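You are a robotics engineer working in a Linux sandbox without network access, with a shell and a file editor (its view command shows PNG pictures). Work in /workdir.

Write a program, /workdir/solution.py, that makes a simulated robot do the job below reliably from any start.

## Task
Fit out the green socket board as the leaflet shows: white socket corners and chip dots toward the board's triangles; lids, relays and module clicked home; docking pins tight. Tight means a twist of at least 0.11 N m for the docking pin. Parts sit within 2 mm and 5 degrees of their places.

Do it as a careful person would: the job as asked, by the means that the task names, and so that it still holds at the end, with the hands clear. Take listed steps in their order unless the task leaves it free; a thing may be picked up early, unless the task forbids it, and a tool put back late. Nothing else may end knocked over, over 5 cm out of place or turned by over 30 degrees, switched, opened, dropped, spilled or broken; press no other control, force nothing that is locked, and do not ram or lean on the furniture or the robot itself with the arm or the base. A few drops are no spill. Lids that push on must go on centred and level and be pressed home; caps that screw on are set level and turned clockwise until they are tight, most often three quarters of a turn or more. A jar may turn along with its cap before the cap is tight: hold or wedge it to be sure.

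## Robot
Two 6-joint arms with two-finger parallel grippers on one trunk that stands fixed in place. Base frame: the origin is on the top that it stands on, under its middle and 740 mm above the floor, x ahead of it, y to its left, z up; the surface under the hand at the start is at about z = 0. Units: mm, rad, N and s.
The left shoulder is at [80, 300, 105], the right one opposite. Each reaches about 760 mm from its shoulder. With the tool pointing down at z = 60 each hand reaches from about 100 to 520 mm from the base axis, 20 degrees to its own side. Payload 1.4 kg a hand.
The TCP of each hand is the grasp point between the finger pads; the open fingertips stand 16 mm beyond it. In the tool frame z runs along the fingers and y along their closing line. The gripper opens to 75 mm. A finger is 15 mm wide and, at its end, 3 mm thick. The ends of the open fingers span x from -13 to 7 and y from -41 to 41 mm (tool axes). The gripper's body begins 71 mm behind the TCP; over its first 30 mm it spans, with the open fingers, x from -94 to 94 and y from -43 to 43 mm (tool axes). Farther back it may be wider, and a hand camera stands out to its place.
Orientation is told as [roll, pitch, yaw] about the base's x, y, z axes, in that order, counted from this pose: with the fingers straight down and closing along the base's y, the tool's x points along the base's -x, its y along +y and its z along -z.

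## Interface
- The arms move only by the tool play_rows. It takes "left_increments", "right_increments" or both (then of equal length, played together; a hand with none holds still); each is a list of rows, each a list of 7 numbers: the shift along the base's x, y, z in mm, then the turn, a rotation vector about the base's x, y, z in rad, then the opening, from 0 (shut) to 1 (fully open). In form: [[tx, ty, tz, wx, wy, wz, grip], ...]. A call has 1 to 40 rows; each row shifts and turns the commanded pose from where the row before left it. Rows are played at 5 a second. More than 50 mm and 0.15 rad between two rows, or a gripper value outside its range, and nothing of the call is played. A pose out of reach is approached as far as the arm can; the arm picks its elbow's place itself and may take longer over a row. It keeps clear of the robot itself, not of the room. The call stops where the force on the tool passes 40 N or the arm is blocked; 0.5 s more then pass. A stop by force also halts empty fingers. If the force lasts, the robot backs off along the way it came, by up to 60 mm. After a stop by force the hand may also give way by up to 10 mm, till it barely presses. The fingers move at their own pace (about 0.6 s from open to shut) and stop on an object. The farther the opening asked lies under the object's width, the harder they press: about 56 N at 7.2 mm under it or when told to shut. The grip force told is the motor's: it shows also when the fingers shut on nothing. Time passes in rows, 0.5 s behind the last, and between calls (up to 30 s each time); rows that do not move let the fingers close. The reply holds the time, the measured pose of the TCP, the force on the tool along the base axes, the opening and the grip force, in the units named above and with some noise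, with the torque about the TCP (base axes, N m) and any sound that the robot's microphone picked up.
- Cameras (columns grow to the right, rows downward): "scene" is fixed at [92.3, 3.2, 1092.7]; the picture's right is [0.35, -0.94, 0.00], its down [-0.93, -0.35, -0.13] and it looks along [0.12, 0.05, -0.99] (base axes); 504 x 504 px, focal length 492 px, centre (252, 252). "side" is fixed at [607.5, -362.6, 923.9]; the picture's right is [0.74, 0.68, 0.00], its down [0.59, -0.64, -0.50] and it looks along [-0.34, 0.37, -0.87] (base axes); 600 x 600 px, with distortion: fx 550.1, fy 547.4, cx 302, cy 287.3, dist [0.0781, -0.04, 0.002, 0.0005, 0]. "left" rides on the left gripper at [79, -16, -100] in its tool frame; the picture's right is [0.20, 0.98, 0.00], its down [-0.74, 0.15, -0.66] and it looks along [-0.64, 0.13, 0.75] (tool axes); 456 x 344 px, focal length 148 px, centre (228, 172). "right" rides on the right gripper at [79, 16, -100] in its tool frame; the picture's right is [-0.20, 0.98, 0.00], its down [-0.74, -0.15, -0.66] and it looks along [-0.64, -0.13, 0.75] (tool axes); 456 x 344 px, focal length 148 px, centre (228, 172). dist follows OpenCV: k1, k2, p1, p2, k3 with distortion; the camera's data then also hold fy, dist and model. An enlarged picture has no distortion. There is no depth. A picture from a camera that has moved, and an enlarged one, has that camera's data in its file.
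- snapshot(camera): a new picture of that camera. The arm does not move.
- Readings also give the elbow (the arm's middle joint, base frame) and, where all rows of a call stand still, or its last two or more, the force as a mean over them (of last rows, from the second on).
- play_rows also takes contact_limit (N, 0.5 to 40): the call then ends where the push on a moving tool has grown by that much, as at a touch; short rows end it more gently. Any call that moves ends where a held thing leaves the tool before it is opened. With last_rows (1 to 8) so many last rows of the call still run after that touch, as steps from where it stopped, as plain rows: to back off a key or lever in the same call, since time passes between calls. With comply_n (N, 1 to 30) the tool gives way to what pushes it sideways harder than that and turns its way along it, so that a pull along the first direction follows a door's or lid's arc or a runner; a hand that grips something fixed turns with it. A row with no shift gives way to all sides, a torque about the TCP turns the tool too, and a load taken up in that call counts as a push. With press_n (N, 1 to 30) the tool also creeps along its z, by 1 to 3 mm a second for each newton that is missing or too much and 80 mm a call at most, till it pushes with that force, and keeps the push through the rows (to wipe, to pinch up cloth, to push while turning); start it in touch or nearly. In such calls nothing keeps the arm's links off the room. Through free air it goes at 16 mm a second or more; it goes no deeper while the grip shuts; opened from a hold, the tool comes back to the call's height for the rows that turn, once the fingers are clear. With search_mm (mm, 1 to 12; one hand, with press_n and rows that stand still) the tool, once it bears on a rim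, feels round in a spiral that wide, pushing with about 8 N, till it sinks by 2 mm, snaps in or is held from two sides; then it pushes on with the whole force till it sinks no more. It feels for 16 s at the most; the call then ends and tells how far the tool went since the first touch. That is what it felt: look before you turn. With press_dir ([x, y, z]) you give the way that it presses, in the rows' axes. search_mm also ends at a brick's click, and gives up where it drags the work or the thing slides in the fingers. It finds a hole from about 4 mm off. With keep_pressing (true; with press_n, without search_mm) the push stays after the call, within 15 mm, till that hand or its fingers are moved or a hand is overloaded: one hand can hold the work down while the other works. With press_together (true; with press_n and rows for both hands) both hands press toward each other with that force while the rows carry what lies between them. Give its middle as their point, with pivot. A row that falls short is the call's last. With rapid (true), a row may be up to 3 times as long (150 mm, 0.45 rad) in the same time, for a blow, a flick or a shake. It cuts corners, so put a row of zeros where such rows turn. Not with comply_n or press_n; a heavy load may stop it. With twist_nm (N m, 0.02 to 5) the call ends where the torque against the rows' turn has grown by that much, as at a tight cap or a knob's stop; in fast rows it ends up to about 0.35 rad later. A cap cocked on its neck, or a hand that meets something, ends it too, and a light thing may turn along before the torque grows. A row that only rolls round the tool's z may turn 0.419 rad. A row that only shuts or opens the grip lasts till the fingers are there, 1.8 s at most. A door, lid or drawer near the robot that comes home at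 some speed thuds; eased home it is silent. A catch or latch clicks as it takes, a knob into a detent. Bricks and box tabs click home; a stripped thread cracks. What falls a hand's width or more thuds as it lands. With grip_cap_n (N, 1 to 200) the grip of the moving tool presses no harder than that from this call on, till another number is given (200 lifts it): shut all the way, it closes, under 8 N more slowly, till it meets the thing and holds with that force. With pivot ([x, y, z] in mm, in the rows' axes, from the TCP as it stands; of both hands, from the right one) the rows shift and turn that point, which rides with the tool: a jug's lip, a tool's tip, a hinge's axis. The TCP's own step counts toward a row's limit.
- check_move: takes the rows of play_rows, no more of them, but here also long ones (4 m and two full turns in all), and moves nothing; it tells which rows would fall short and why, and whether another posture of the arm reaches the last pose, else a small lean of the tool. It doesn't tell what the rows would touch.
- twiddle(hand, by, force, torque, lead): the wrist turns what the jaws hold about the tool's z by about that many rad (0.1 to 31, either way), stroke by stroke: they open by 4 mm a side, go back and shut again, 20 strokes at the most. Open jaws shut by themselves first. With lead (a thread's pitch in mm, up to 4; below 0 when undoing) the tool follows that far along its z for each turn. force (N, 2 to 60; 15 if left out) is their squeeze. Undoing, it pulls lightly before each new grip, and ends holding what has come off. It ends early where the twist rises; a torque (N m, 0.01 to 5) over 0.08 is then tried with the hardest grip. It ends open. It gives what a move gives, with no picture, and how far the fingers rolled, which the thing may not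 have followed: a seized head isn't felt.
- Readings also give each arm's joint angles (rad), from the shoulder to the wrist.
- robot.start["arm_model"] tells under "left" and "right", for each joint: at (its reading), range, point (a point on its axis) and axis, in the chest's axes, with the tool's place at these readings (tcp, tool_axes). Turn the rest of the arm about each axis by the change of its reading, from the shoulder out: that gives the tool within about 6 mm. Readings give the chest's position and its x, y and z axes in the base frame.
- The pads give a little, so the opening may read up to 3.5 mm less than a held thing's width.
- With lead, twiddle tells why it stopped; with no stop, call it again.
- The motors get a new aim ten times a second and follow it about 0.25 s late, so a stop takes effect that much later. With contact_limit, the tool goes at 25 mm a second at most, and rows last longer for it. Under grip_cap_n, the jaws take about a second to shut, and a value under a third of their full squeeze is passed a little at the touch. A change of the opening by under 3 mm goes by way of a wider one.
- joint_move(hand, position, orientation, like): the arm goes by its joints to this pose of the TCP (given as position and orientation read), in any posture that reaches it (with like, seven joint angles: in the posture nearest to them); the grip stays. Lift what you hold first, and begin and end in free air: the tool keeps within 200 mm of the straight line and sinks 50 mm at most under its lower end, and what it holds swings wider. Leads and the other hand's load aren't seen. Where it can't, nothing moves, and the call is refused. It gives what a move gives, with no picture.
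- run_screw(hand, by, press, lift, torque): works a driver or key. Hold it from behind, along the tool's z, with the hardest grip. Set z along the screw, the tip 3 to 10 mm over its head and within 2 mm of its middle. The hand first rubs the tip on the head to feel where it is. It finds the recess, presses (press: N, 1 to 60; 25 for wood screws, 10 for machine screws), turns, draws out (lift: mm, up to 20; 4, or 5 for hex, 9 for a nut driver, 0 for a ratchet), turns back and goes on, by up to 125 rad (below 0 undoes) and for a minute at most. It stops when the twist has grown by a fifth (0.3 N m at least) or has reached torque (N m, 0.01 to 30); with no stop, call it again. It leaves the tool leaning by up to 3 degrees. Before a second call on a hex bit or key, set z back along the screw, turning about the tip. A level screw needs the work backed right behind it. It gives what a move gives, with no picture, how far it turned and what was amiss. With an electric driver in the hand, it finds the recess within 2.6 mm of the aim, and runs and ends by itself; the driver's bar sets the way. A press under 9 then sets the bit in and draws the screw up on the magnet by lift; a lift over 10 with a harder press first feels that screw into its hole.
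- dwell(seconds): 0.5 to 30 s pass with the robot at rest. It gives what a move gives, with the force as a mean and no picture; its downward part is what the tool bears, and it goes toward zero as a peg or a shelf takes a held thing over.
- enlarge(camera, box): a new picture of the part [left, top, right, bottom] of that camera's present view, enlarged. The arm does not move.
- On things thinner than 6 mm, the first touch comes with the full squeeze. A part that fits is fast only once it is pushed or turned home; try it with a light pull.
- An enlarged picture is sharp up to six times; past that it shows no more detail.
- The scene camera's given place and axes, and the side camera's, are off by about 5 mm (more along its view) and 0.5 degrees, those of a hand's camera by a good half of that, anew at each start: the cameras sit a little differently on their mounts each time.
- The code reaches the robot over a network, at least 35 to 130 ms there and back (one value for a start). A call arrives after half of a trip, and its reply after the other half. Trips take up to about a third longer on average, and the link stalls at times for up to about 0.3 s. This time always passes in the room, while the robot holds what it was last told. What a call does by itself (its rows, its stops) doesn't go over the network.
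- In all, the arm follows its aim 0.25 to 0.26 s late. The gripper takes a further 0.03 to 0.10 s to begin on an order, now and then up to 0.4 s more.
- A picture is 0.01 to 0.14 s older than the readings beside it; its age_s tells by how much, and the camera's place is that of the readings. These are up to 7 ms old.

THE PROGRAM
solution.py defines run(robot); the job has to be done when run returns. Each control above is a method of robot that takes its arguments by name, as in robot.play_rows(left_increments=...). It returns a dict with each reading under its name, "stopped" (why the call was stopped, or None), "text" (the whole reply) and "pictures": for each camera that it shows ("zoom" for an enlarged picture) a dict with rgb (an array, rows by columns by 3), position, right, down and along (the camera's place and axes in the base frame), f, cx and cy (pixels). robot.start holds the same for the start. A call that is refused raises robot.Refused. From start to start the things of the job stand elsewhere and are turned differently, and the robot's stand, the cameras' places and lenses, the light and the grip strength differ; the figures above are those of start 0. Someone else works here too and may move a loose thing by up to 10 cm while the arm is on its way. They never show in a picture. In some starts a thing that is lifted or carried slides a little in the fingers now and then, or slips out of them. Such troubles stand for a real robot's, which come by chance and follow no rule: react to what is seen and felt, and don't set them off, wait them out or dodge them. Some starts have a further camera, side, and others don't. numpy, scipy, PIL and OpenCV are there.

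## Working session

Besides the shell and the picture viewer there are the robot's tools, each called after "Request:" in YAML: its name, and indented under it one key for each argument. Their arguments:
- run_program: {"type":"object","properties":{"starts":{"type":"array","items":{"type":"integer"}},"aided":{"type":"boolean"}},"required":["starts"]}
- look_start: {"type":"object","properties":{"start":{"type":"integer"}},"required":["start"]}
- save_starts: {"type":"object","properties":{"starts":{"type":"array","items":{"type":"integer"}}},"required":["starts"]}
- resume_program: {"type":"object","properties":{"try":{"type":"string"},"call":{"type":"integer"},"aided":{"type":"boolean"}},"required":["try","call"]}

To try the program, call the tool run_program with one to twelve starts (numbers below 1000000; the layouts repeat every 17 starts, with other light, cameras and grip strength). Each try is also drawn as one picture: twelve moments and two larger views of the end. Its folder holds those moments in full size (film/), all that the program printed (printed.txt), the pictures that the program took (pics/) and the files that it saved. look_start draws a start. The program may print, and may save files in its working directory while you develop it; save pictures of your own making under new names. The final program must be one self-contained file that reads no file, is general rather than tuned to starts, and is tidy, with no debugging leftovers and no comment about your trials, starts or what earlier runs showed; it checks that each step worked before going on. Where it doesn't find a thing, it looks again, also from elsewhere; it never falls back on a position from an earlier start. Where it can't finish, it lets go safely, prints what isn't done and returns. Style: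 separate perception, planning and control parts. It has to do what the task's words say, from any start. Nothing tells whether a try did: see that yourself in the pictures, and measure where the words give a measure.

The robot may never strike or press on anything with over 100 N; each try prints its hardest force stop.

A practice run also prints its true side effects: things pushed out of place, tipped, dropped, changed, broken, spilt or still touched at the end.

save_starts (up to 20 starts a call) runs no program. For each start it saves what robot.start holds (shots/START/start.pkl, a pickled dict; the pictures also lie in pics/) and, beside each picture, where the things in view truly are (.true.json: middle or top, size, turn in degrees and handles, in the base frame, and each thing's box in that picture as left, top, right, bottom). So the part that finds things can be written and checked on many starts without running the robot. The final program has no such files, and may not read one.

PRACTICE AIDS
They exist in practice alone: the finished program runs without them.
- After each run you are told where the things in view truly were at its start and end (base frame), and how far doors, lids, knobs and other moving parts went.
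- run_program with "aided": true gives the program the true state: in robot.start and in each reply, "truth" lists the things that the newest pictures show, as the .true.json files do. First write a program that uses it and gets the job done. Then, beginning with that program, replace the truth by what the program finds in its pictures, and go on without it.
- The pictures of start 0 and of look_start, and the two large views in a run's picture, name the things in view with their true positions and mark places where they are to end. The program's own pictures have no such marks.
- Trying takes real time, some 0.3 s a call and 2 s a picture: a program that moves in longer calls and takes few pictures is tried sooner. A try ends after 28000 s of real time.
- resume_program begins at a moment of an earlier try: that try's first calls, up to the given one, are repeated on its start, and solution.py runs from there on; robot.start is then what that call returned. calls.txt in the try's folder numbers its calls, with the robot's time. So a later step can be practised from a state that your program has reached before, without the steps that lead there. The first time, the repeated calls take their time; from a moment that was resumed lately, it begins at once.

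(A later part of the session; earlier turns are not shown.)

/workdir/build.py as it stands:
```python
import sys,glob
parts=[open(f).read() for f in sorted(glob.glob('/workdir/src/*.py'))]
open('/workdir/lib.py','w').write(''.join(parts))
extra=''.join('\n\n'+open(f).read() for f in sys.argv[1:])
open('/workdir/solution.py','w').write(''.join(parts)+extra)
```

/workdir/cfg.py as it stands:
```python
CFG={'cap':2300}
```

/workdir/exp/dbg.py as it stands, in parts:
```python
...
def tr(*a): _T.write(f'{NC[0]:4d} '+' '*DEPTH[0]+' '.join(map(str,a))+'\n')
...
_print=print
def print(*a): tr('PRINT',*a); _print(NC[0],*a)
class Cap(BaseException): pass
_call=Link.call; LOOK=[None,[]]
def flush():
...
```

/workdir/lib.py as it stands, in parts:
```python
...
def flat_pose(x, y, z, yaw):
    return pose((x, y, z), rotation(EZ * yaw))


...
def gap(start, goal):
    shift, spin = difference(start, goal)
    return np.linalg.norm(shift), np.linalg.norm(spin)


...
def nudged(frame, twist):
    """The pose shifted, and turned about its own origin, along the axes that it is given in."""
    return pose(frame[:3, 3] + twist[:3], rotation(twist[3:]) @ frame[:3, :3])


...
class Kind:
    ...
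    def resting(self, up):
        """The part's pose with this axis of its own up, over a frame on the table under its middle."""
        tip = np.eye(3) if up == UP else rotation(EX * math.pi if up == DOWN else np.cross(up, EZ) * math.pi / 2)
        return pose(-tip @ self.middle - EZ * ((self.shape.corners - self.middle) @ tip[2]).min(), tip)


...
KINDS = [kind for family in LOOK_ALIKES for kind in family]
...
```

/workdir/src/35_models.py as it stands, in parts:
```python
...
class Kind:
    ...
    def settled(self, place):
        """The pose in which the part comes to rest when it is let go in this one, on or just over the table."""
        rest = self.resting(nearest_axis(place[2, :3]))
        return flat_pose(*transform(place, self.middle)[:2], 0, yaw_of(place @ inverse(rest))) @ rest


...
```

```bash
cd /workdir && python3 - <<'EOF'
s=open('exp/dbg.py').read()
s=s.replace("def print(*a): tr('PRINT',*a); _print(NC[0],*a)","def print(*a):\n    tr('PRINT',*a); _print(NC[0],*a)\n    if str(a[0]).startswith('Interrupted'): tr(traceback.format_exc())")
open('exp/dbg.py','w').write(s)
EOF
python3 build.py exp/dbg.py && python3 exp/undefined.py | grep -v "unused local"; awk 'length>140 {print FILENAME": "FNR": "length}' src/*.py; cat > /tmp/t.py <<'EOF'
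from lib import *
for k in KINDS:
    for up in k.attitudes:
        p=flat_pose(200,30,0,0.7)@k.resting(up)
        q=nudged(p,np.array([0,0,5,0.2*math.cos(.7),0.2*math.sin(.7),0]))
        print(k.name,up,np.round(gap(k.settled(p),p),4),np.round(gap(k.settled(q),p),2))
EOF
./py /tmp/t.py
```

```text
unused globals ['run']
lid (0, 0, 1) [0. 0.] [1.79 0.  ]
lid (0, 0, -1) [0. 0.] [1.79 0.  ]
socket (0, 0, 1) [0. 0.] [1.64 0.  ]
socket (0, 0, -1) [0. 0.] [1.64 0.  ]
orange relay (0, 0, 1) [0. 0.] [3.08 0.  ]
orange relay (1, 0, 0) [0. 0.] [0. 0.]
orange relay (0, 1, 0) [0. 0.] [0.31 0.  ]
orange relay (0, 0, -1) [0. 0.] [3.08 0.  ]
module (0, 0, 1) [0. 0.] [2.98 0.  ]
module (0, 1, 0) [0. 0.] [0.3 0. ]
module (1, 0, 0) [0. 0.] [0. 0.]
module (0, 0, -1) [0. 0.] [2.98 0.  ]
chip (0, 0, 1) [0. 0.] [0.4 0. ]
chip (0, 0, -1) [0. 0.] [0.4 0. ]
black relay (0, 0, 1) [0. 0.] [3.08 0.  ]
black relay (1, 0, 0) [0. 0.] [0. 0.]
black relay (0, 1, 0) [0. 0.] [0.31 0.  ]
black relay (0, 0, -1) [0. 0.] [3.08 0.  ]
heat sink (0, 0, 1) [0. 0.] [2.68 0.  ]
heat sink (1, 0, 0) [0. 0.] [0. 0.]
heat sink (0, 0, -1) [0. 0.] [2.68 0.  ]
docking pin (0, 0, 1) [0. 0.] [5.17 0.  ]
docking pin (1, 0, 0) [0. 0.] [0. 0.]
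```

Request:
run_program:
  starts: [88,89,90,91,92,94,95,110,97,96]

```text
start 88: the program ran to its end; ended at 1159 s after 1080 calls; force stops 0; side effects: none; picture: runs/042_start88/film.png
truly, at the start (base frame, mm): test socket middle [215.0, 147.0, 8.0], turned -22.0 degrees; set-up chip middle [306.0, -225.0, 23.0], turned 180.0 degrees; heat sink middle [421.0, 165.0, 14.0], turned 13.0 degrees; test socket middle [100.0, 159.0, 8.0], turned -138.0 degrees; set-up chip middle [306.0, -297.0, 23.0], turned -90.0 degrees; heat sink middle [470.0, 239.0, 14.0], turned -176.0 degrees; socket lid middle [256.0, 324.0, 9.0], turned 87.0 degrees; docking pin middle [212.0, 20.0, 26.0], turned 20.0 degrees; socket lid middle [303.0, 197.0, 9.0], turned -13.0 degrees; docking pin middle [232.0, -284.0, 26.0], turned 135.0 degrees; plug-in relay middle [395.0, -450.0, 16.0], turned 170.0 degrees; plug-in relay middle [481.0, 174.0, 16.0], turned -52.0 degrees; plug-in relay middle [444.0, -383.0, 16.0], turned 79.0 degrees; plug-in relay middle [479.0, -2.0, 16.0], turned -49.0 degrees; memory module middle [339.0, -399.0, 6.0], turned -60.0 degrees; relay and chip board middle [366.0, -261.0, 11.0], turned -90.0 degrees
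truly, at the end (base frame, mm): test socket middle [342.0, -72.0, 26.0], turned -90.0 degrees; set-up chip middle [343.0, 12.0, 31.0], turned -90.0 degrees; heat sink middle [343.0, 12.0, 47.0], turned 90.0 degrees; test socket middle [343.0, 12.0, 26.0], turned -90.0 degrees; set-up chip middle [342.0, -72.0, 31.0], turned -90.0 degrees; heat sink middle [342.0, -72.0, 47.0], turned -90.0 degrees; socket lid middle [342.0, -72.0, 33.0], turned 90.0 degrees; docking pin middle [343.0, 73.0, 42.0], turned 36.0 degrees; socket lid middle [343.0, 12.0, 33.0], turned 0.0 degrees; docking pin middle [343.0, -133.0, 42.0], turned -101.0 degrees; plug-in relay middle [413.0, 38.0, 35.0], turned 90.0 degrees; plug-in relay middle [413.0, 5.0, 35.0], turned -90.0 degrees; plug-in relay middle [413.0, -66.0, 35.0], turned 90.0 degrees; plug-in relay middle [413.0, -98.0, 35.0], turned -90.0 degrees; memory module middle [413.0, -30.0, 34.0], turned 91.0 degrees; suction cup middle [329.0, 395.0, 21.0], turned -90.0 degrees
522 Setback: the chip on site 2 does not go in.
1080 The board is fitted out.
calls 1080 t 1158.4 real 2081 cpu 91

start 89: the program ran to its end; ended at 1202 s after 1105 calls; force stops 0; side effects: none; picture: runs/042_start89/film.png
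truly, at the start (base frame, mm): test socket middle [354.0, 211.0, 8.0], turned -66.0 degrees; set-up chip middle [292.0, -212.0, 23.0], turned -176.0 degrees; heat sink middle [440.0, 198.0, 14.0], turned -80.0 degrees; test socket middle [144.0, 147.0, 8.0], turned 27.0 degrees; set-up chip middle [297.0, -284.0, 23.0], turned -86.0 degrees; heat sink middle [210.0, 333.0, 14.0], turned -3.0 degrees; socket lid middle [243.0, 162.0, 9.0], turned 70.0 degrees; docking pin middle [349.0, -371.0, 26.0], turned -36.0 degrees; socket lid middle [382.0, 302.0, 9.0], turned 93.0 degrees; docking pin middle [548.0, -359.0, 26.0], turned -29.0 degrees; plug-in relay middle [180.0, -355.0, 16.0], turned -48.0 degrees; plug-in relay middle [497.0, -252.0, 16.0], turned 59.0 degrees; plug-in relay middle [175.0, 6.0, 16.0], turned -23.0 degrees; plug-in relay middle [178.0, -308.0, 16.0], turned -25.0 degrees; memory module middle [208.0, -183.0, 6.0], turned -89.0 degrees; thumb nut middle [381.0, 395.0, 17.0], turned -90.0 degrees
truly, at the end (base frame, mm): test socket middle [344.0, 12.0, 26.0], turned -90.0 degrees; set-up chip middle [343.0, -71.0, 31.0], turned -90.0 degrees; heat sink middle [344.0, 13.0, 47.0], turned 0.0 degrees; test socket middle [343.0, -72.0, 26.0], turned -90.0 degrees; set-up chip middle [344.0, 12.0, 31.0], turned -91.0 degrees; heat sink middle [343.0, -71.0, 47.0], turned -90.0 degrees; socket lid middle [344.0, 12.0, 33.0], turned 90.0 degrees; docking pin middle [344.0, 73.0, 42.0], turned 58.0 degrees; socket lid middle [343.0, -72.0, 33.0], turned 90.0 degrees; docking pin middle [343.0, -133.0, 42.0], turned -146.0 degrees; plug-in relay middle [413.0, -65.0, 35.0], turned 90.0 degrees; plug-in relay middle [413.0, 5.0, 35.0],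 turned 90.0 degrees; plug-in relay middle [414.0, 38.0, 35.0], turned -90.0 degrees; plug-in relay middle [413.0, -98.0, 35.0], turned -90.0 degrees; memory module middle [413.0, -30.0, 34.0], turned -90.0 degrees; suction cup middle [329.0, 395.0, 21.0], turned -90.0 degrees
828 Setback: the orange relay is not where it was.
1105 The board is fitted out.
calls 1105 t 1201.0 real 2103 cpu 113

start 90: the program ran to its end; ended at 1217 s after 1111 calls; force stops 0; side effects: none; picture: runs/042_start90/film.png
truly, at the start (base frame, mm): test socket middle [114.0, 38.0, 8.0], turned 25.0 degrees; set-up chip middle [255.0, -182.0, 23.0], turned 180.0 degrees; heat sink middle [47.0, 154.0, 14.0], turned -43.0 degrees; test socket middle [220.0, 203.0, 8.0], turned 51.0 degrees; set-up chip middle [255.0, -254.0, 23.0], turned -90.0 degrees; heat sink middle [183.0, 348.0, 14.0], turned 138.0 degrees; socket lid middle [386.0, 212.0, 9.0], turned -126.0 degrees; docking pin middle [451.0, 47.0, 26.0], turned -124.0 degrees; socket lid middle [400.0, 351.0, 9.0], turned 81.0 degrees; docking pin middle [445.0, -92.0, 26.0], turned -43.0 degrees; plug-in relay middle [421.0, -32.0, 16.0], turned 48.0 degrees; plug-in relay middle [470.0, -166.0, 16.0], turned 101.0 degrees; plug-in relay middle [465.0, -42.0, 16.0], turned -103.0 degrees; plug-in relay middle [179.0, -280.0, 16.0], turned -149.0 degrees; memory module middle [380.0, -117.0, 6.0], turned 12.0 degrees; relay and chip board middle [315.0, -218.0, 11.0], turned -90.0 degrees
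truly, at the end (base frame, mm): test socket middle [293.0, -22.0, 26.0], turned -90.0 degrees; set-up chip middle [292.0, 62.0, 31.0], turned -90.0 degrees; heat sink middle [293.0, -22.0, 47.0], turned -90.0 degrees; test socket middle [292.0, 62.0, 26.0], turned -90.0 degrees; set-up chip middle [292.0, -22.0, 31.0], turned -90.0 degrees; heat sink middle [292.0, 62.0, 47.0], turned 90.0 degrees; socket lid middle [293.0, -22.0, 33.0], turned 180.0 degrees; docking pin middle [293.0, 123.0, 42.0], turned 85.0 degrees; socket lid middle [292.0, 62.0, 33.0], turned 90.0 degrees; docking pin middle [293.0, -83.0, 42.0], turned -24.0 degrees; plug-in relay middle [363.0, -15.0, 35.0], turned 90.0 degrees; plug-in relay middle [363.0, -48.0, 35.0], turned -90.0 degrees; plug-in relay middle [363.0, 88.0, 35.0], turned -90.0 degrees; plug-in relay middle [363.0, 55.0, 35.0], turned -90.0 degrees; memory module middle [363.0, 20.0, 34.0], turned 90.0 degrees; suction cup middle [279.0, 445.0, 21.0], turned -90.0 degrees
1111 The board is fitted out.
calls 1111 t 1216.0 real 2155 cpu 117

start 91: the program ran to its end; ended at 1184 s after 1034 calls; force stops 0; side effects: none; picture: runs/042_start91/film.png
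truly, at the start (base frame, mm): test socket middle [489.0, -29.0, 8.0], turned -89.0 degrees; set-up chip middle [318.0, -212.0, 23.0], turned -178.0 degrees; heat sink middle [367.0, 201.0, 14.0], turned -25.0 degrees; test socket middle [342.0, 317.0, 8.0], turned -156.0 degrees; set-up chip middle [320.0, -284.0, 23.0], turned -88.0 degrees; heat sink middle [116.0, 118.0, 14.0], turned 117.0 degrees; socket lid middle [284.0, 192.0, 9.0], turned -88.0 degrees; docking pin middle [197.0, -58.0, 26.0], turned -154.0 degrees; socket lid middle [477.0, 348.0, 9.0], turned -176.0 degrees; docking pin middle [160.0, -188.0, 26.0], turned 31.0 degrees; plug-in relay middle [221.0, -293.0, 16.0], turned 154.0 degrees; plug-in relay middle [245.0, -127.0, 16.0], turned 140.0 degrees; plug-in relay middle [497.0, -105.0, 16.0], turned 159.0 degrees; plug-in relay middle [376.0, -362.0, 16.0], turned 64.0 degrees; memory module middle [506.0, -205.0, 6.0], turned -90.0 degrees; relay and chip board middle [379.0, -246.0, 11.0], turned -88.0 degrees
truly, at the end (base frame, mm): test socket middle [343.0, -72.0, 26.0], turned -90.0 degrees; set-up chip middle [343.0, -72.0, 31.0], turned -90.0 degrees; heat sink middle [343.0, 13.0, 47.0], turned 0.0 degrees; test socket middle [343.0, 13.0, 26.0], turned -90.0 degrees; set-up chip middle [343.0, 13.0, 31.0], turned -90.0 degrees; heat sink middle [343.0, -71.0, 47.0], turned -180.0 degrees; socket lid middle [343.0, -72.0, 33.0], turned -180.0 degrees; docking pin middle [342.0, 74.0, 42.0], turned -119.0 degrees; socket lid middle [343.0, 13.0, 33.0], turned 90.0 degrees; docking pin middle [343.0, -132.0, 42.0], turned 122.0 degrees; plug-in relay middle [413.0, -65.0, 35.0], turned -90.0 degrees; plug-in relay middle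 [413.0, -97.0, 35.0], turned -90.0 degrees; plug-in relay middle [412.0, 39.0, 35.0], turned -90.0 degrees; plug-in relay middle [413.0, 5.0, 35.0], turned 90.0 degrees; memory module middle [413.0, -29.0, 34.0], turned 91.0 degrees; suction cup middle [329.0, 395.0, 21.0], turned -90.0 degrees
718 Setback: the orange relay is not where it was.
1034 The board is fitted out.
calls 1034 t 1183.0 real 2072 cpu 94

start 92: the program ran to its end; ended at 1270 s after 1046 calls; force stops 0; side effects: none; picture: runs/042_start92/film.png
truly, at the start (base frame, mm): test socket middle [391.0, 247.0, 8.0], turned -110.0 degrees; set-up chip middle [305.0, -132.0, 23.0], turned 180.0 degrees; heat sink middle [457.0, 397.0, 14.0], turned -77.0 degrees; test socket middle [271.0, 320.0, 8.0], turned -150.0 degrees; set-up chip middle [305.0, -204.0, 23.0], turned -90.0 degrees; heat sink middle [497.0, 30.0, 14.0], turned 170.0 degrees; socket lid middle [496.0, 176.0, 9.0], turned -60.0 degrees; docking pin middle [219.0, 22.0, 26.0], turned 112.0 degrees; socket lid middle [188.0, 136.0, 9.0], turned -129.0 degrees; docking pin middle [192.0, -221.0, 26.0], turned 170.0 degrees; plug-in relay middle [233.0, 70.0, 16.0], turned -107.0 degrees; plug-in relay middle [479.0, -34.0, 16.0], turned 26.0 degrees; plug-in relay middle [480.0, -81.0, 16.0], turned 127.0 degrees; plug-in relay middle [544.0, -214.0, 16.0], turned 94.0 degrees; memory module middle [222.0, -60.0, 6.0], turned -32.0 degrees; relay and chip board middle [365.0, -168.0, 11.0], turned -90.0 degrees
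truly, at the end (base frame, mm): test socket middle [343.0, 28.0, 26.0], turned -90.0 degrees; set-up chip middle [343.0, 112.0, 31.0], turned -90.0 degrees; heat sink middle [343.0, 28.0, 47.0], turned 90.0 degrees; test socket middle [343.0, 112.0, 26.0], turned -90.0 degrees; heat sink middle [343.0, 112.0, 47.0], turned 0.0 degrees; socket lid middle [343.0, 112.0, 33.0], turned 0.0 degrees; docking pin middle [343.0, 173.0, 42.0], turned -33.0 degrees; socket lid middle [343.0, 28.0, 33.0], turned -90.0 degrees; docking pin middle [343.0, -33.0, 42.0], turned 84.0 degrees; plug-in relay middle [413.0, 138.0, 35.0], turned -90.0 degrees; plug-in relay middle [413.0, 104.0, 35.0], turned -90.0 degrees; plug-in relay middle [413.0, 35.0, 35.0], turned 90.0 degrees; plug-in relay middle [413.0, 2.0, 35.0], turned 90.0 degrees; memory module middle [413.0, 70.0, 34.0], turned -90.0 degrees; suction cup middle [329.0, 495.0, 21.0], turned -90.0 degrees; suction cup middle [329.0, 537.0, 21.0], turned -90.0 degrees
567 Setback: the lid does not sit between the fingers as it should.
568 Setback: the lid slipped out of the left hand.
1046 The board is fitted out.
calls 1046 t 1268.7 real 2242 cpu 100

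start 94: the program ran to its end; ended at 1233 s after 1077 calls; force stops 0; side effects: none; picture: runs/042_start94/film.png
truly, at the start (base frame, mm): test socket middle [124.0, -12.0, 8.0], turned -129.0 degrees; set-up chip middle [324.0, -235.0, 23.0], turned 175.0 degrees; heat sink middle [517.0, 313.0, 14.0], turned 148.0 degrees; test socket middle [245.0, 178.0, 8.0], turned -152.0 degrees; set-up chip middle [319.0, -307.0, 23.0], turned -95.0 degrees; heat sink middle [399.0, 293.0, 14.0], turned -88.0 degrees; socket lid middle [362.0, 184.0, 9.0], turned 138.0 degrees; docking pin middle [170.0, -251.0, 26.0], turned -15.0 degrees; socket lid middle [131.0, 172.0, 9.0], turned 40.0 degrees; docking pin middle [247.0, 86.0, 26.0], turned 70.0 degrees; plug-in relay middle [251.0, -151.0, 16.0], turned 24.0 degrees; plug-in relay middle [480.0, -122.0, 16.0], turned -100.0 degrees; plug-in relay middle [484.0, -4.0, 16.0], turned 28.0 degrees; plug-in relay middle [595.0, -244.0, 16.0], turned 58.0 degrees; memory module middle [153.0, -108.0, 6.0], turned -180.0 degrees; relay and chip board middle [381.0, -276.0, 11.0], turned -95.0 degrees
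truly, at the end (base frame, mm): test socket middle [343.0, -72.0, 26.0], turned -90.0 degrees; set-up chip middle [343.0, -72.0, 31.0], turned -90.0 degrees; heat sink middle [343.0, -72.0, 47.0], turned 90.0 degrees; test socket middle [344.0, 12.0, 26.0], turned -90.0 degrees; set-up chip middle [343.0, 12.0, 31.0], turned -90.0 degrees; heat sink middle [343.0, 12.0, 47.0], turned 0.0 degrees; socket lid middle [344.0, 12.0, 33.0], turned -180.0 degrees; docking pin middle [343.0, -133.0, 42.0], turned -70.0 degrees; socket lid middle [343.0, -72.0, 33.0], turned 180.0 degrees; docking pin middle [344.0, 73.0, 42.0], turned 78.0 degrees; plug-in relay middle [413.0, -66.0, 35.0], turned 90.0 degrees; plug-in relay middle [413.0, 4.0, 35.0], turned -90.0 degrees; plug-in relay middle [413.0, 38.0, 35.0], turned 90.0 degrees; plug-in relay middle [413.0, -98.0, 35.0], turned 90.0 degrees; memory module middle [413.0, -30.0, 34.0], turned -90.0 degrees; suction cup middle [329.0, 395.0, 21.0], turned -90.0 degrees
347 Setback: the socket is not where it was.
1077 The board is fitted out.
calls 1077 t 1231.7 real 2168 cpu 98

start 95: the program ran to its end; ended at 1136 s after 1035 calls; force stops 0; side effects: none; picture: runs/042_start95/film.png
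truly, at the start (base frame, mm): test socket middle [209.0, 5.0, 8.0], turned 175.0 degrees; set-up chip middle [305.0, -232.0, 23.0], turned 180.0 degrees; heat sink middle [483.0, -56.0, 14.0], turned -120.0 degrees; test socket middle [260.0, 213.0, 8.0], turned -70.0 degrees; set-up chip middle [305.0, -304.0, 23.0], turned -90.0 degrees; heat sink middle [528.0, 232.0, 14.0], turned -10.0 degrees; socket lid middle [456.0, 316.0, 9.0], turned 117.0 degrees; docking pin middle [503.0, -316.0, 26.0], turned -79.0 degrees; socket lid middle [421.0, 207.0, 9.0], turned 124.0 degrees; docking pin middle [382.0, -424.0, 26.0], turned -164.0 degrees; plug-in relay middle [249.0, -151.0, 16.0], turned 52.0 degrees; plug-in relay middle [472.0, 99.0, 16.0], turned -119.0 degrees; plug-in relay middle [507.0, -111.0, 16.0], turned -136.0 degrees; plug-in relay middle [182.0, -300.0, 16.0], turned -114.0 degrees; memory module middle [157.0, -201.0, 6.0], turned 82.0 degrees; relay and chip board middle [365.0, -268.0, 11.0], turned -90.0 degrees
truly, at the end (base frame, mm): test socket middle [343.0, -72.0, 26.0], turned -90.0 degrees; set-up chip middle [343.0, -72.0, 31.0], turned -90.0 degrees; heat sink middle [343.0, -72.0, 47.0], turned 90.0 degrees; test socket middle [343.0, 12.0, 26.0], turned -90.0 degrees; set-up chip middle [343.0, 12.0, 31.0], turned -91.0 degrees; heat sink middle [343.0, 12.0, 47.0], turned 0.0 degrees; socket lid middle [343.0, 12.0, 33.0], turned -180.0 degrees; docking pin middle [343.0, 73.0, 42.0], turned -1.0 degrees; socket lid middle [343.0, -72.0, 33.0], turned 90.0 degrees; docking pin middle [343.0, -133.0, 42.0], turned -118.0 degrees; plug-in relay middle [413.0, -65.0, 35.0], turned 90.0 degrees; plug-in relay middle [413.0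, 5.0, 35.0], turned 90.0 degrees; plug-in relay middle [413.0, 38.0, 35.0], turned -90.0 degrees; plug-in relay middle [413.0, -99.0, 35.0], turned 90.0 degrees; memory module middle [413.0, -31.0, 34.0], turned 90.0 degrees; suction cup middle [329.0, 395.0, 21.0], turned -90.0 degrees
1035 The board is fitted out.
calls 1035 t 1135.5 real 2058 cpu 91

start 110: the program ran to its end; ended at 1446 s after 1295 calls; force stops 0; side effects: none; picture: runs/042_start110/film.png
truly, at the start (base frame, mm): test socket middle [218.0, -96.0, 8.0], turned -9.0 degrees; set-up chip middle [196.0, -294.0, 23.0], turned -178.0 degrees; heat sink middle [494.0, -215.0, 14.0], turned 156.0 degrees; test socket middle [478.0, 234.0, 8.0], turned 172.0 degrees; set-up chip middle [198.0, -366.0, 23.0], turned -88.0 degrees; heat sink middle [66.0, 76.0, 14.0], turned -22.0 degrees; socket lid middle [418.0, 89.0, 9.0], turned 18.0 degrees; docking pin middle [161.0, -127.0, 26.0], turned -175.0 degrees; socket lid middle [351.0, 203.0, 9.0], turned -93.0 degrees; docking pin middle [475.0, -298.0, 26.0], turned 179.0 degrees; plug-in relay middle [255.0, -200.0, 16.0], turned -12.0 degrees; plug-in relay middle [217.0, -188.0, 16.0], turned -88.0 degrees; plug-in relay middle [491.0, -367.0, 16.0], turned 44.0 degrees; plug-in relay middle [124.0, -335.0, 8.0], turned 93.0 degrees; memory module middle [248.0, -419.0, 6.0], turned -90.0 degrees; thumb nut middle [381.0, 345.0, 17.0], turned -90.0 degrees
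truly, at the end (base frame, mm): test socket middle [343.0, -122.0, 26.0], turned -90.0 degrees; set-up chip middle [343.0, -123.0, 31.0], turned -90.0 degrees; heat sink middle [343.0, -38.0, 47.0], turned 90.0 degrees; test socket middle [342.0, -38.0, 26.0], turned -90.0 degrees; set-up chip middle [342.0, -39.0, 31.0], turned -90.0 degrees; heat sink middle [343.0, -123.0, 47.0], turned -90.0 degrees; socket lid middle [342.0, -38.0, 33.0], turned 0.0 degrees; docking pin middle [343.0, -183.0, 42.0], turned -126.0 degrees; socket lid middle [343.0, -122.0, 33.0], turned 180.0 degrees; docking pin middle [343.0, 23.0, 42.0], turned 64.0 degrees; plug-in relay middle [413.0, -12.0, 35.0], turned 90.0 degrees; plug-in relay middle [413.0, -148.0, 35.0], turned -90.0 degrees; plug-in relay middle [413.0, -115.0, 35.0], turned 90.0 degrees; plug-in relay middle [413.0, -45.0, 35.0], turned 90.0 degrees; memory module middle [413.0, -80.0, 34.0], turned -91.0 degrees; suction cup middle [329.0, 387.0, 21.0], turned -90.0 degrees
372 Setback: the socket is not where it was.
1074 Setback: the black relay cannot get to its seat as it is held.
1295 The board is fitted out.
calls 1295 t 1445.4 real 2506 cpu 172

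start 97: the program ran to its end; ended at 2472 s after 2300 calls; force stops 0; side effects: none; picture: runs/042_start97/film.png
truly, at the start (base frame, mm): test socket middle [398.0, 138.0, 8.0], turned 65.0 degrees; set-up chip middle [209.0, -298.0, 23.0], turned 175.0 degrees; heat sink middle [204.0, 309.0, 14.0], turned -38.0 degrees; test socket middle [174.0, 115.0, 8.0], turned 83.0 degrees; set-up chip middle [202.0, -370.0, 23.0], turned -95.0 degrees; heat sink middle [260.0, 89.0, 14.0], turned 173.0 degrees; socket lid middle [178.0, -27.0, 9.0], turned 71.0 degrees; docking pin middle [430.0, -57.0, 26.0], turned 92.0 degrees; socket lid middle [482.0, 191.0, 9.0], turned 79.0 degrees; docking pin middle [291.0, -227.0, 26.0], turned 175.0 degrees; plug-in relay middle [49.0, -181.0, 16.0], turned 121.0 degrees; plug-in relay middle [427.0, -134.0, 16.0], turned -136.0 degrees; plug-in relay middle [160.0, -88.0, 16.0], turned -94.0 degrees; plug-in relay middle [426.0, -360.0, 16.0], turned 46.0 degrees; memory module middle [446.0, -276.0, 6.0], turned -168.0 degrees; thumb nut middle [331.0, 345.0, 17.0], turned -90.0 degrees
truly, at the end (base frame, mm): test socket middle [293.0, -38.0, 26.0], turned -90.0 degrees; set-up chip middle [292.0, -122.0, 31.0], turned -90.0 degrees; heat sink middle [293.0, -38.0, 47.0], turned -90.0 degrees; test socket middle [293.0, -122.0, 26.0], turned -90.0 degrees; set-up chip middle [293.0, -38.0, 31.0], turned -90.0 degrees; heat sink middle [292.0, -122.0, 47.0], turned -90.0 degrees; socket lid middle [293.0, -122.0, 33.0], turned 0.0 degrees; docking pin middle [293.0, 23.0, 42.0], turned -81.0 degrees; socket lid middle [293.0, -38.0, 33.0], turned 0.0 degrees; docking pin middle [293.0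, -183.0, 42.0], turned 1.0 degrees; plug-in relay middle [58.0, -177.0, 8.0], turned 124.0 degrees; plug-in relay middle [364.0, -45.0, 35.0], turned -90.0 degrees; plug-in relay middle [362.0, -12.0, 35.0], turned -90.0 degrees; plug-in relay middle [363.0, -148.0, 35.0], turned 90.0 degrees; memory module middle [362.0, -80.0, 34.0], turned -91.0 degrees; suction cup middle [279.0, 387.0, 21.0], turned -90.0 degrees
1240 Setback: the left arm finds no free way.
1404 Setback: the left arm finds no free way.
1416 Setback: the left arm finds no free way.
1428 Setback: the left arm finds no free way.
1440 Setback: the left arm finds no free way.
1452 Setback: the left arm finds no free way.
1464 Setback: the left arm finds no free way.
1476 Setback: the left arm finds no free way.
1488 Setback: the left arm finds no free way.
1500 Setback: the left arm finds no free way.
1512 Setback: the left arm finds no free way.
1526 Setback: the left arm finds no free way.
1822 Setback: the left arm finds no free way.
1986 Setback: the left arm finds no free way.
1998 Setback: the left arm finds no free way.
2010 Setback: the left arm finds no free way.
2022 Setback: the left arm finds no free way.
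2034 Setback: the left arm finds no free way.
2046 Setback: the left arm finds no free way.
2058 Setback: the left arm finds no free way.
2070 Setback: the left arm finds no free way.
2082 Setback: the left arm finds no free way.
2094 Setback: the left arm finds no free way.
2106 Setback: the left arm finds no free way.
2118 Setback: the left arm finds no free way.
2130 Setback: the left arm finds no free way.
2153 Setback: the left arm finds no free way.
2165 Setback: the left arm finds no free way.
2177 Setback: the left arm finds no free way.
2189 Setback: the left arm finds no free way.
2201 Setback: the left arm finds no free way.
2213 Setback: the left arm finds no free way.
2225 Setback: the left arm finds no free way.
2237 Setback: the left arm finds no free way.
2249 Setback: the left arm finds no free way.
2261 Setback: the left arm finds no free way.
2273 Setback: the left arm finds no free way.
2285 Setback: the left arm finds no free way.
2297 Setback: the left arm finds no free way.
CAPPED
calls 2301 t 2471.5 real 4603 cpu 1134

start 96: the program ran to its end; ended at 1210 s after 1125 calls; force stops 0; side effects: none; picture: runs/042_start96/film.png
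truly, at the start (base frame, mm): test socket middle [236.0, 339.0, 8.0], turned -16.0 degrees; set-up chip middle [217.0, -228.0, 23.0], turned 178.0 degrees; heat sink middle [396.0, 159.0, 14.0], turned 128.0 degrees; test socket middle [326.0, 259.0, 8.0], turned 177.0 degrees; set-up chip middle [214.0, -300.0, 23.0], turned -92.0 degrees; heat sink middle [301.0, 168.0, 14.0], turned -18.0 degrees; socket lid middle [459.0, 248.0, 9.0], turned 135.0 degrees; docking pin middle [186.0, -141.0, 26.0], turned 67.0 degrees; socket lid middle [199.0, 112.0, 9.0], turned 5.0 degrees; docking pin middle [246.0, -384.0, 10.0], turned -5.0 degrees; plug-in relay middle [477.0, -175.0, 16.0], turned -25.0 degrees; plug-in relay middle [487.0, -101.0, 16.0], turned -141.0 degrees; plug-in relay middle [350.0, -406.0, 16.0], turned -65.0 degrees; plug-in relay middle [447.0, -365.0, 16.0], turned -50.0 degrees; memory module middle [474.0, -227.0, 6.0], turned 49.0 degrees; thumb nut middle [381.0, 395.0, 17.0], turned -90.0 degrees
truly, at the end (base frame, mm): test socket middle [343.0, -72.0, 26.0], turned -90.0 degrees; set-up chip middle [342.0, -72.0, 31.0], turned -91.0 degrees; heat sink middle [343.0, 13.0, 47.0], turned 0.0 degrees; test socket middle [343.0, 12.0, 26.0], turned -90.0 degrees; set-up chip middle [343.0, 12.0, 31.0], turned -90.0 degrees; heat sink middle [343.0, -72.0, 47.0], turned 0.0 degrees; socket lid middle [343.0, 12.0, 33.0], turned 90.0 degrees; docking pin middle [344.0, 73.0, 42.0], turned 117.0 degrees; socket lid middle [343.0, -72.0, 33.0], turned -90.0 degrees; docking pin middle [343.0, -133.0, 42.0], turned -57.0 degrees; plug-in relay middle [413.0, -65.0, 35.0], turned 90.0 degrees; plug-in relay middle [413.0, 5.0, 35.0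], turned -90.0 degrees; plug-in relay middle [413.0, 38.0, 35.0], turned 90.0 degrees; plug-in relay middle [413.0, -98.0, 35.0], turned 90.0 degrees; memory module middle [413.0, -30.0, 34.0], turned -90.0 degrees; suction cup middle [329.0, 395.0, 21.0], turned -90.0 degrees
547 Setback: the chip on site 2 does not sit in its place.
1125 The board is fitted out.
calls 1125 t 1209.5 real 2050 cpu 100
```

```bash
cd /workdir; F='_measure\|search_shape\|fit_board\|_sight\|stroke'; G() { awk '/refused|allowed/{n++; if($2=="allowed")a++; next} {if(n) print "   ("n" guard, "a+0" allowed)"; n=0; a=0; print}'; }; grep -v "$F\|track_held" runs/042_start92/trace.txt | awk '($1>=440 && $1<=700)' | cut -c1-170 | G
```

```text
 441  choose chip tries 13 failed 0
 441  = choose (chip[302 -190 23], chip on site 2, Acc(right w31 gap6 lean8 at[302 -190 21] c2.5))  
 441  pick chip[302 -190 23] Acc(right w31 gap6 lean8 at[302 -190 21] c2.5)
 446     fit_resting 0.74 len 1169 [0.2 0.7 -0.3][-0.6 0.0 -0.3]
 449   = take True F[-0 -1 -1] w30.0 
 452  = pick right  
 452  mount right chip on site 2 Acc(right w31 gap6 lean8 at[339 42 32] c0.6 mounts)
 457   _insert right chip on site 2 [339.0 41.7 29.2] [338.9 36.6 68.7]
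 464    = _slide_home False re 0.0 F[6 6 7] w30.0 
 468    = _comes_free True re 0.0 F[-0 -0 -0] w30.0 
 473    = _slide_home False re 0.0 F[3 4 6] w30.0 
 477    = _comes_free True re 0.0 F[-3 -4 -1] w30.0 
 482    = _slide_home False re 0.0 F[3 3 9] w30.0 
 486    = _comes_free True re 0.0 F[-2 -2 -1] w30.0 
 495    = _slide_home True re 0.0 F[0 -1 1] w30.0 
 495   RELEASE F[0 -1 1] w30.0
 500     fit_seated 0.70 len 925 [-0.1 0.0 -0.6][-1.5 -0.4 -0.1]
 500 attempt chip tries 13 failed 0
 503  STATE 503 t 715.6 real 1198 cpu 51
 514  choose chip tries 12 failed 0
 514  = choose (chip[302 -118 23], chip on site 1, Acc(left w31 gap6 lean16 at[302 -118 21] c2.6))  
 514  pick chip[302 -118 23] Acc(left w31 gap6 lean16 at[302 -118 21] c2.6)
 519     fit_resting 0.78 len 1250 [0.6 0.1 -0.3][0.3 -0.5 0.1]
 522   = take True F[2 -4 2] w29.6 
 525  = pick left  
 525  mount left chip on site 1 Acc(left w31 gap6 lean16 at[339 126 32] c0.4 mounts)
 530   _insert left chip on site 1 [338.7 125.7 29.2] [338.2 125.3 69.0]
 537    = _slide_home True re 0.0 F[-4 4 -0] w29.6 
 537   RELEASE F[-4 4 -0] w29.6
 542     fit_seated 0.61 len 1066 [0.2 0.5 -0.3][0.5 0.7 -0.3]
 542 attempt lid tries 14 failed 0
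 545  STATE 545 t 758.0 real 1262 cpu 53
 556  choose lid tries 13 failed 0
 556  = choose (lid[184 150 9], lid on site 1, Acc(left w55 gap6 lean8 at[184 150 -0] c1.0))  
 556  pick lid[184 150 9] Acc(left w55 gap6 lean8 at[184 150 -0] c1.0)
 561     fit_resting 0.69 len 1318 [-0.5 -0.2 -0.5][0.2 0.4 0.1]
 564   = take True F[-2 -0 0] w53.8 
 567   SETBACK the lid does not sit between the fingers as it should
 567  SETBACK the lid does not sit between the fingers as it should
 567 PRINT Setback: the lid does not sit between the fingers as it should.
 567 attempt lid tries 13 failed 1
 568    !! stopped in row 2 (left hand): the held thing left the tool; the commanded pose is now the measured one 
 568  SETBACK the lid slipped out of the left hand
 568 PRINT Setback: the lid slipped out of the left hand.
 568 attempt lid tries 12 failed 1
 571  STATE 571 t 781.4 real 1299 cpu 55
 582  found lid[180 153 9] | missing [] spare 0
 582  choose lid tries 11 failed 1
 582  = choose (lid[180 153 9], lid on site 2, Acc(right w55 gap6 lean8 at[180 153 -0] c1.0))  
 582  pick lid[180 153 9] Acc(right w55 gap6 lean8 at[180 153 -0] c1.0)
 587     fit_resting 0.77 len 1308 [-0.0 1.0 0.2][0.1 0.1 0.1]
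 592   = take True F[-1 -3 -0] w53.8 
 595  = pick right  
 595  mount right lid on site 2 Acc(right w55 gap6 lean8 at[339 42 24] c0.0 mounts)
 599   _insert right lid on site 2 [339.0 41.7 23.9] [339.1 38.2 75.0]
 607      !!  {'heard': 'snap'}
 610    = press None F[-1 -4 7] w53.8 
 610    = _click_home True re 0.0 F[-1 -4 7] w53.8 
 611   RELEASE F[-3 -4 4] w53.8
 614 attempt lid tries 11 failed 1
 617  STATE 617 t 826.5 real 1379 cpu 58
 628  choose lid tries 10 failed 1
 628  = choose (lid[491 190 9], lid on site 1, Acc(left w55 gap6 lean16 at[491 190 -0] c1.1))  
 628  pick lid[491 190 9] Acc(left w55 gap6 lean16 at[491 190 -0] c1.1)
 633     fit_resting 0.72 len 1312 [1.6 1.4 -0.0][0.4 -0.2 0.1]
 636   = take True F[4 -1 4] w54.1 
 639  = pick left  
 639  mount left lid on site 1 Acc(left w55 gap6 lean16 at[339 126 24] c0.0 mounts)
 643   _insert left lid on site 1 [338.7 125.7 23.9] [333.9 125.8 74.9]
 651      !!  {'heard': 'snap'}
 653    = press None F[0 1 7] w54.1 
 653    = _click_home True re 0.0 F[0 1 7] w54.1 
 653   RELEASE F[0 1 7] w54.1
 656 attempt heat sink tries 14 failed 0
 659  STATE 659 t 868.2 real 1456 cpu 60
 670  choose heat sink tries 13 failed 0
 670  = choose (heat sink[451 411 13], heat sink on site 2, Acc(left w32 gap6 lean0 at[451 411 -0] c0.9))  
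 670  pick heat sink[451 411 13] Acc(left w32 gap6 lean0 at[451 411 -0] c0.9)
 678     fit_resting 0.69 len 4257 [-1.0 2.3 0.5][0.3 -0.1 -0.1]
 678     recognise 0.70 len 4261 (0, 0, 1)
 682   = take True F[-5 -3 -0] w31.1 
 685  = pick left  
 685  mount left heat sink on site 2 Acc(left w32 gap6 lean2 at[339 42 33] c0.0 mounts)
 689   _insert left heat sink on site 2 [339.0 41.7 32.9] [339.1 42.9 92.1]
 696    = _slide_home True re 0.0 F[-7 7 -1] w31.1 
 696   RELEASE F[-7 7 -1] w31.1
```

```bash
cd /workdir && F='_measure\|search_shape\|fit_board\|_sight\|stroke'; G() { awk '/refused|allowed/{n++; if($2=="allowed")a++; next} {if(n) print "   ("n" guard, "a+0" allowed)"; n=0; a=0; print}'; }; grep -v "$F\|track_held" runs/042_start97/trace.txt | awk '($1>=740 && $1<=1430)' | cut -c1-200 | G | head -130
```

```text
 748      !!  {'heard': 'snap'}
 751    = press None F[-6 4 6] w15.2 
 751    = _click_home True re 3.2 F[-6 4 6] w15.2 
 751   RELEASE F[-6 4 6] w15.2
 754 attempt orange relay tries 13 failed 0
 756  STATE 756 t 931.0 real 1575 cpu 71
 767  choose orange relay tries 12 failed 0
   (266 guard, 0 allowed)
1075   SETBACK no hand can get the orange relay to its seat
1075  drag_out orange relay tries 12 failed 0
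   (5 guard, 2 allowed)
1082   drag orange relay[61 -178 16] Acc(right w0.0 gap0 lean14 at[61 -178 0] c0.0) [69.6 40.2 0.0]
1087      fit_resting 0.65 len 573 [-1.2 0.8 -0.2][-0.1 0.2 0.9]
1087      recognise 0.65 len 572 (0, 0, 1)
   (1 guard, 1 allowed)
1091      fit_resting 0.68 len 596 [-0.7 0.1 -0.2][-0.0 0.1 -0.0]
1091      recognise 0.67 len 596 (0, 0, 1)
   (1 guard, 1 allowed)
1098    dragged [125.3 -133.8 18.1] F[-1 -0 1] w0.1
1101  = drag_out True  
1101  reconsider orange relay
1101   _look_at [128.8 -136.6 15.2]
1106   found orange relay[68 -173 8](0, 1, 0) | missing [] spare 0
1106 = attempt None  cpu 23s
1106 attempt orange relay tries 12 failed 0
1108  STATE 1108 t 1053.1 real 1822 cpu 94
1119  choose orange relay tries 11 failed 0
   (113 guard, 1 allowed)
1239  = choose (orange relay[68 -173 8](0, 1, 0), orange relay in K3, Acc(left w31 gap6 lean24 at[55 -182 8] c22.7))  cpu 22s
1239  pick orange relay[68 -173 8](0, 1, 0) Acc(left w31 gap6 lean24 at[55 -182 8] c22.7)
1240   DETOURS
1240   DETOURS
1240   SETBACK the left arm finds no free way
1240  SETBACK the left arm finds no free way
1240 PRINT Setback: the left arm finds no free way.
1240 attempt orange relay tries 11 failed 1
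1242  STATE 1242 t 1101.9 real 1942 cpu 118
1251  choose orange relay tries 10 failed 1
   (130 guard, 0 allowed)
1403   choose orange relay tries 10 failed 0
1403   = choose (orange relay[68 -173 8](0, 1, 0), orange relay in K3, Acc(left w31 gap6 lean24 at[55 -182 8] c22.7))  cpu 19s
1403  = choose (orange relay[68 -173 8](0, 1, 0), orange relay in K3, Acc(left w31 gap6 lean24 at[55 -182 8] c22.7))  cpu 25s
1403  pick orange relay[68 -173 8](0, 1, 0) Acc(left w31 gap6 lean24 at[55 -182 8] c22.7)
1404   DETOURS
1404   DETOURS
1404   SETBACK the left arm finds no free way
1404  SETBACK the left arm finds no free way
1404 PRINT Setback: the left arm finds no free way.
1404 attempt orange relay tries 10 failed 1
1406  STATE 1406 t 1164.3 real 2071 cpu 145
1415  choose orange relay tries 9 failed 1
1415   choose orange relay tries 9 failed 0
1415   = choose (orange relay[68 -173 8](0, 1, 0), orange relay in K3, Acc(left w31 gap6 lean24 at[55 -182 8] c22.7))  cpu 20s
1415  = choose (orange relay[68 -173 8](0, 1, 0), orange relay in K3, Acc(left w31 gap6 lean24 at[55 -182 8] c22.7))  cpu 24s
1415  pick orange relay[68 -173 8](0, 1, 0) Acc(left w31 gap6 lean24 at[55 -182 8] c22.7)
1416   DETOURS
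1416   DETOURS
1416   SETBACK the left arm finds no free way
1416  SETBACK the left arm finds no free way
1416 PRINT Setback: the left arm finds no free way.
1416 attempt orange relay tries 9 failed 1
1418  STATE 1418 t 1193.7 real 2127 cpu 171
1427  choose orange relay tries 8 failed 1
1427   choose orange relay tries 8 failed 0
1427   = choose (orange relay[68 -173 8](0, 1, 0), orange relay in K3, Acc(left w31 gap6 lean24 at[55 -182 8] c22.7))  cpu 21s
1427  = choose (orange relay[68 -173 8](0, 1, 0), orange relay in K3, Acc(left w31 gap6 lean24 at[55 -182 8] c22.7))  cpu 25s
1427  pick orange relay[68 -173 8](0, 1, 0) Acc(left w31 gap6 lean24 at[55 -182 8] c22.7)
1428   DETOURS
1428   DETOURS
1428   SETBACK the left arm finds no free way
1428  SETBACK the left arm finds no free way
1428 PRINT Setback: the left arm finds no free way.
1428 attempt orange relay tries 8 failed 1
1430  STATE 1430 t 1223.9 real 2182 cpu 198
```

```bash
cd /workdir && F='_measure\|search_shape\|fit_board\|_sight\|stroke'; G() { awk '/refused|allowed/{n++; if($2=="allowed"){a++; print}; next} {if(n) print "   ("n" guard, "a+0" allowed)"; n=0; a=0; print}'; }; for r in 041_start80 040_start63 037_start46 037_start29 032_start46; do echo "== $r"; grep -v "$F\|track_held" runs/$r/trace.txt | G | grep -n "guard\|allowed\|relay\[[3-7][0-9] -1[78]" | cut -c1-190 | head -24; done; grep "refused\|allowed" runs/042_start97/trace.txt | awk '$1>767 && $1<1075' | awk 'NR%9==1' | cut -c1-120
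```

```text
== 041_start80
1:  85 found lid[484 197 9] lid[180 -21 9] socket[176 121 8] orange relay[162 -82 16] socket[400 144 8] orange relay[51 -175 16] module[448 -269 6](0, 1, 0) chip[210 -292 23] chip[204 -364 2
67: 434   allowed {'right': '[212 -292 36]'} 44.00
68:   (1 guard, 1 allowed)
72: 440   allowed {'right': '[211 -292 36]'}
73:   (1 guard, 1 allowed)
84: 487   allowed {'right': '[204 -364 36]'} 44.00
85:   (1 guard, 1 allowed)
89: 493   allowed {'right': '[203 -364 36]'}
90:   (1 guard, 1 allowed)
127: 628   allowed {'left': '[204 315 27]'} 45.00
128:   (1 guard, 1 allowed)
133: 634   allowed {'left': '[204 315 27]'}
134:   (1 guard, 1 allowed)
180:   (266 guard, 0 allowed)
183:1074   allowed {'right': '[49 -173 47]'} 0.00
184:1075   allowed {'right': '[111 -133 76]'} 0.00
185:   (4 guard, 2 allowed)
186:1075   drag orange relay[51 -175 16] Acc(right w0.0 gap0 lean14 at[51 -175 0] c0.0) [69.6 40.2 0.0]
189:1082    allowed {'right': '[48 -174 47]'}
190:   (1 guard, 1 allowed)
193:1086    allowed {'right': '[49 -173 47]'}
194:   (1 guard, 1 allowed)
199:1101   found orange relay[58 -170 8](0, 1, 0) | missing [] spare 0
204:   (280 guard, 0 allowed)
== 040_start63
1:  85 found lid[188 -24 9] lid[492 194 9] socket[184 117 8] orange relay[170 -86 16] socket[408 141 8] orange relay[60 -179 16] module[457 -272 6](0, 1, 0) chip[220 -296 23] chip[214 -367 2
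65: 435   allowed {'left': '[221 -283 35]'} 44.00
66: 437   allowed {'right': '[219 -297 36]'} 44.00
67: 438   allowed {'right': '[220 -296 36]'} 44.00
68: 439   allowed {'right': '[219 -296 36]'} 44.00
69: 440   allowed {'right': '[220 -292 36]'} 44.00
70: 441   allowed {'right': '[220 -290 36]'} 44.00
71: 442   allowed {'right': '[220 -294 35]'} 44.00
72: 449   allowed {'right': '[221 -296 36]'} 44.00
73: 450   allowed {'right': '[215 -368 36]'} 44.00
74: 451   allowed {'right': '[213 -367 36]'} 44.00
75: 452   allowed {'right': '[214 -368 36]'} 44.00
76: 453   allowed {'right': '[213 -371 36]'} 44.00
77: 454   allowed {'right': '[213 -373 36]'} 44.00
78: 461   allowed {'right': '[214 -369 35]'} 44.00
79: 462   allowed {'right': '[214 -366 36]'} 44.00
80:   (21 guard, 15 allowed)
84: 468   allowed {'right': '[220 -296 36]'}
85:   (1 guard, 1 allowed)
99: 513   allowed {'right': '[212 -367 35]'}
100:   (1 guard, 1 allowed)
139: 652   allowed {'left': '[217 309 27]'} 45.00
140: 653   allowed {'left': '[218 307 28]'} 45.00
141: 654   allowed {'left': '[216 310 28]'} 45.00
== 037_start46
1:  84 found lid[173 -31 9] lid[477 187 9] socket[169 110 8] orange relay[155 -93 16] socket[393 134 8] orange relay[45 -185 16] module[441 -279 6](0, 1, 0) chip[204 -302 23] chip[198 -374 2
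== 037_start29
== 032_start46
1:  84 found lid[173 -31 9] lid[477 187 9] socket[169 110 8] orange relay[155 -93 16] socket[393 134 8] orange relay[45 -185 16] module[441 -279 6](0, 1, 0) chip[204 -302 23] black relay[421
223:   (24 guard, 0 allowed)
246:   (3 guard, 0 allowed)
247: 813  = choose (orange relay[45 -185 16], orange relay in K1, Acc(left w22 gap6 lean24 at[45 -185 0] c1.5))  cpu 4s
248: 813  pick orange relay[45 -185 16] Acc(left w22 gap6 lean24 at[45 -185 0] c1.5)
267:   (3 guard, 0 allowed)
268: 847  = choose (orange relay[45 -185 16], orange relay in K1, Acc(left w22 gap6 lean24 at[45 -185 0] c1.7))  cpu 5s
269: 847  pick orange relay[45 -185 16] Acc(left w22 gap6 lean24 at[45 -185 0] c1.7)
289: 879  = choose (orange relay[45 -185 16], orange relay in K1, Acc(left w16 gap6 lean24 at[45 -185 0] c1.7))  cpu 5s
290: 879  pick orange relay[45 -185 16] Acc(left w16 gap6 lean24 at[45 -185 0] c1.7)
298:   (893 guard, 0 allowed)
300:1783   = choose (orange relay[45 -185 16], orange relay in K1, Acc(left w22 gap6 lean24 at[45 -185 0] c1.5))  cpu 4s
301:1783  = choose (orange relay[45 -185 16], orange relay in K1, Acc(left w22 gap6 lean24 at[45 -185 0] c1.5))  cpu 51s
302:1783  pick orange relay[45 -185 16] Acc(left w22 gap6 lean24 at[45 -185 0] c1.5)
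323:   (3 guard, 0 allowed)
324:1818  = choose (orange relay[45 -185 16], orange relay in K1, Acc(left w22 gap6 lean24 at[45 -185 0] c1.7))  cpu 5s
325:1818  pick orange relay[45 -185 16] Acc(left w22 gap6 lean24 at[45 -185 0] c1.7)
 769   refused {'right': '[63 -177 27]'} 35.00
 779   refused {'right': '[63 -177 35]'} 35.00
 793   refused {'left': '[63 -177 28]'} 35.00
 808   refused {'left': '[66 -175 31]'} 35.00
 817   refused {'left': '[67 -174 30]'} 35.00
 826   refused {'left': '[70 -172 32]'} 35.00
 835   refused {'right': '[62 -177 32]'} 35.00
 844   refused {'right': '[65 -175 28]'} 35.00
 853   refused {'left': '[63 -177 27]'} 35.00
 862   refused {'left': '[60 -178 36]'} 35.00
 871   refused {'left': '[59 -179 28]'} 35.00
 880   refused {'right': '[62 -177 31]'} 35.00
 889   refused {'left': '[60 -178 28]'} 35.00
 898   refused {'right': '[71 -171 35]'} 35.00
 908   refused {'right': '[60 -178 28]'} 26.40
 919   refused {'right': '[61 -177 36]'} 26.40
 934   refused {'left': '[63 -177 28]'} 26.40
 947   refused {'left': '[59 -175 32]'} 20.40
 960   refused {'left': '[72 -171 28]'} 26.40
 969   refused {'left': '[74 -170 27]'} 26.40
 978   refused {'left': '[78 -167 29]'} 26.40
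 989   refused {'right': '[59 -179 32]'} 26.40
1000   refused {'left': '[62 -177 32]'} 26.40
1011   refused {'right': '[64 -176 32]'} 26.40
1024   refused {'left': '[63 -176 36]'} 26.40
1033   refused {'left': '[59 -179 28]'} 26.40
1044   refused {'left': '[56 -181 35]'} 26.40
1053   refused {'left': '[64 -176 28]'} 26.40
1062   refused {'right': '[68 -174 28]'} 26.40
1071   refused {'left': '[65 -175 34]'} 26.40
```

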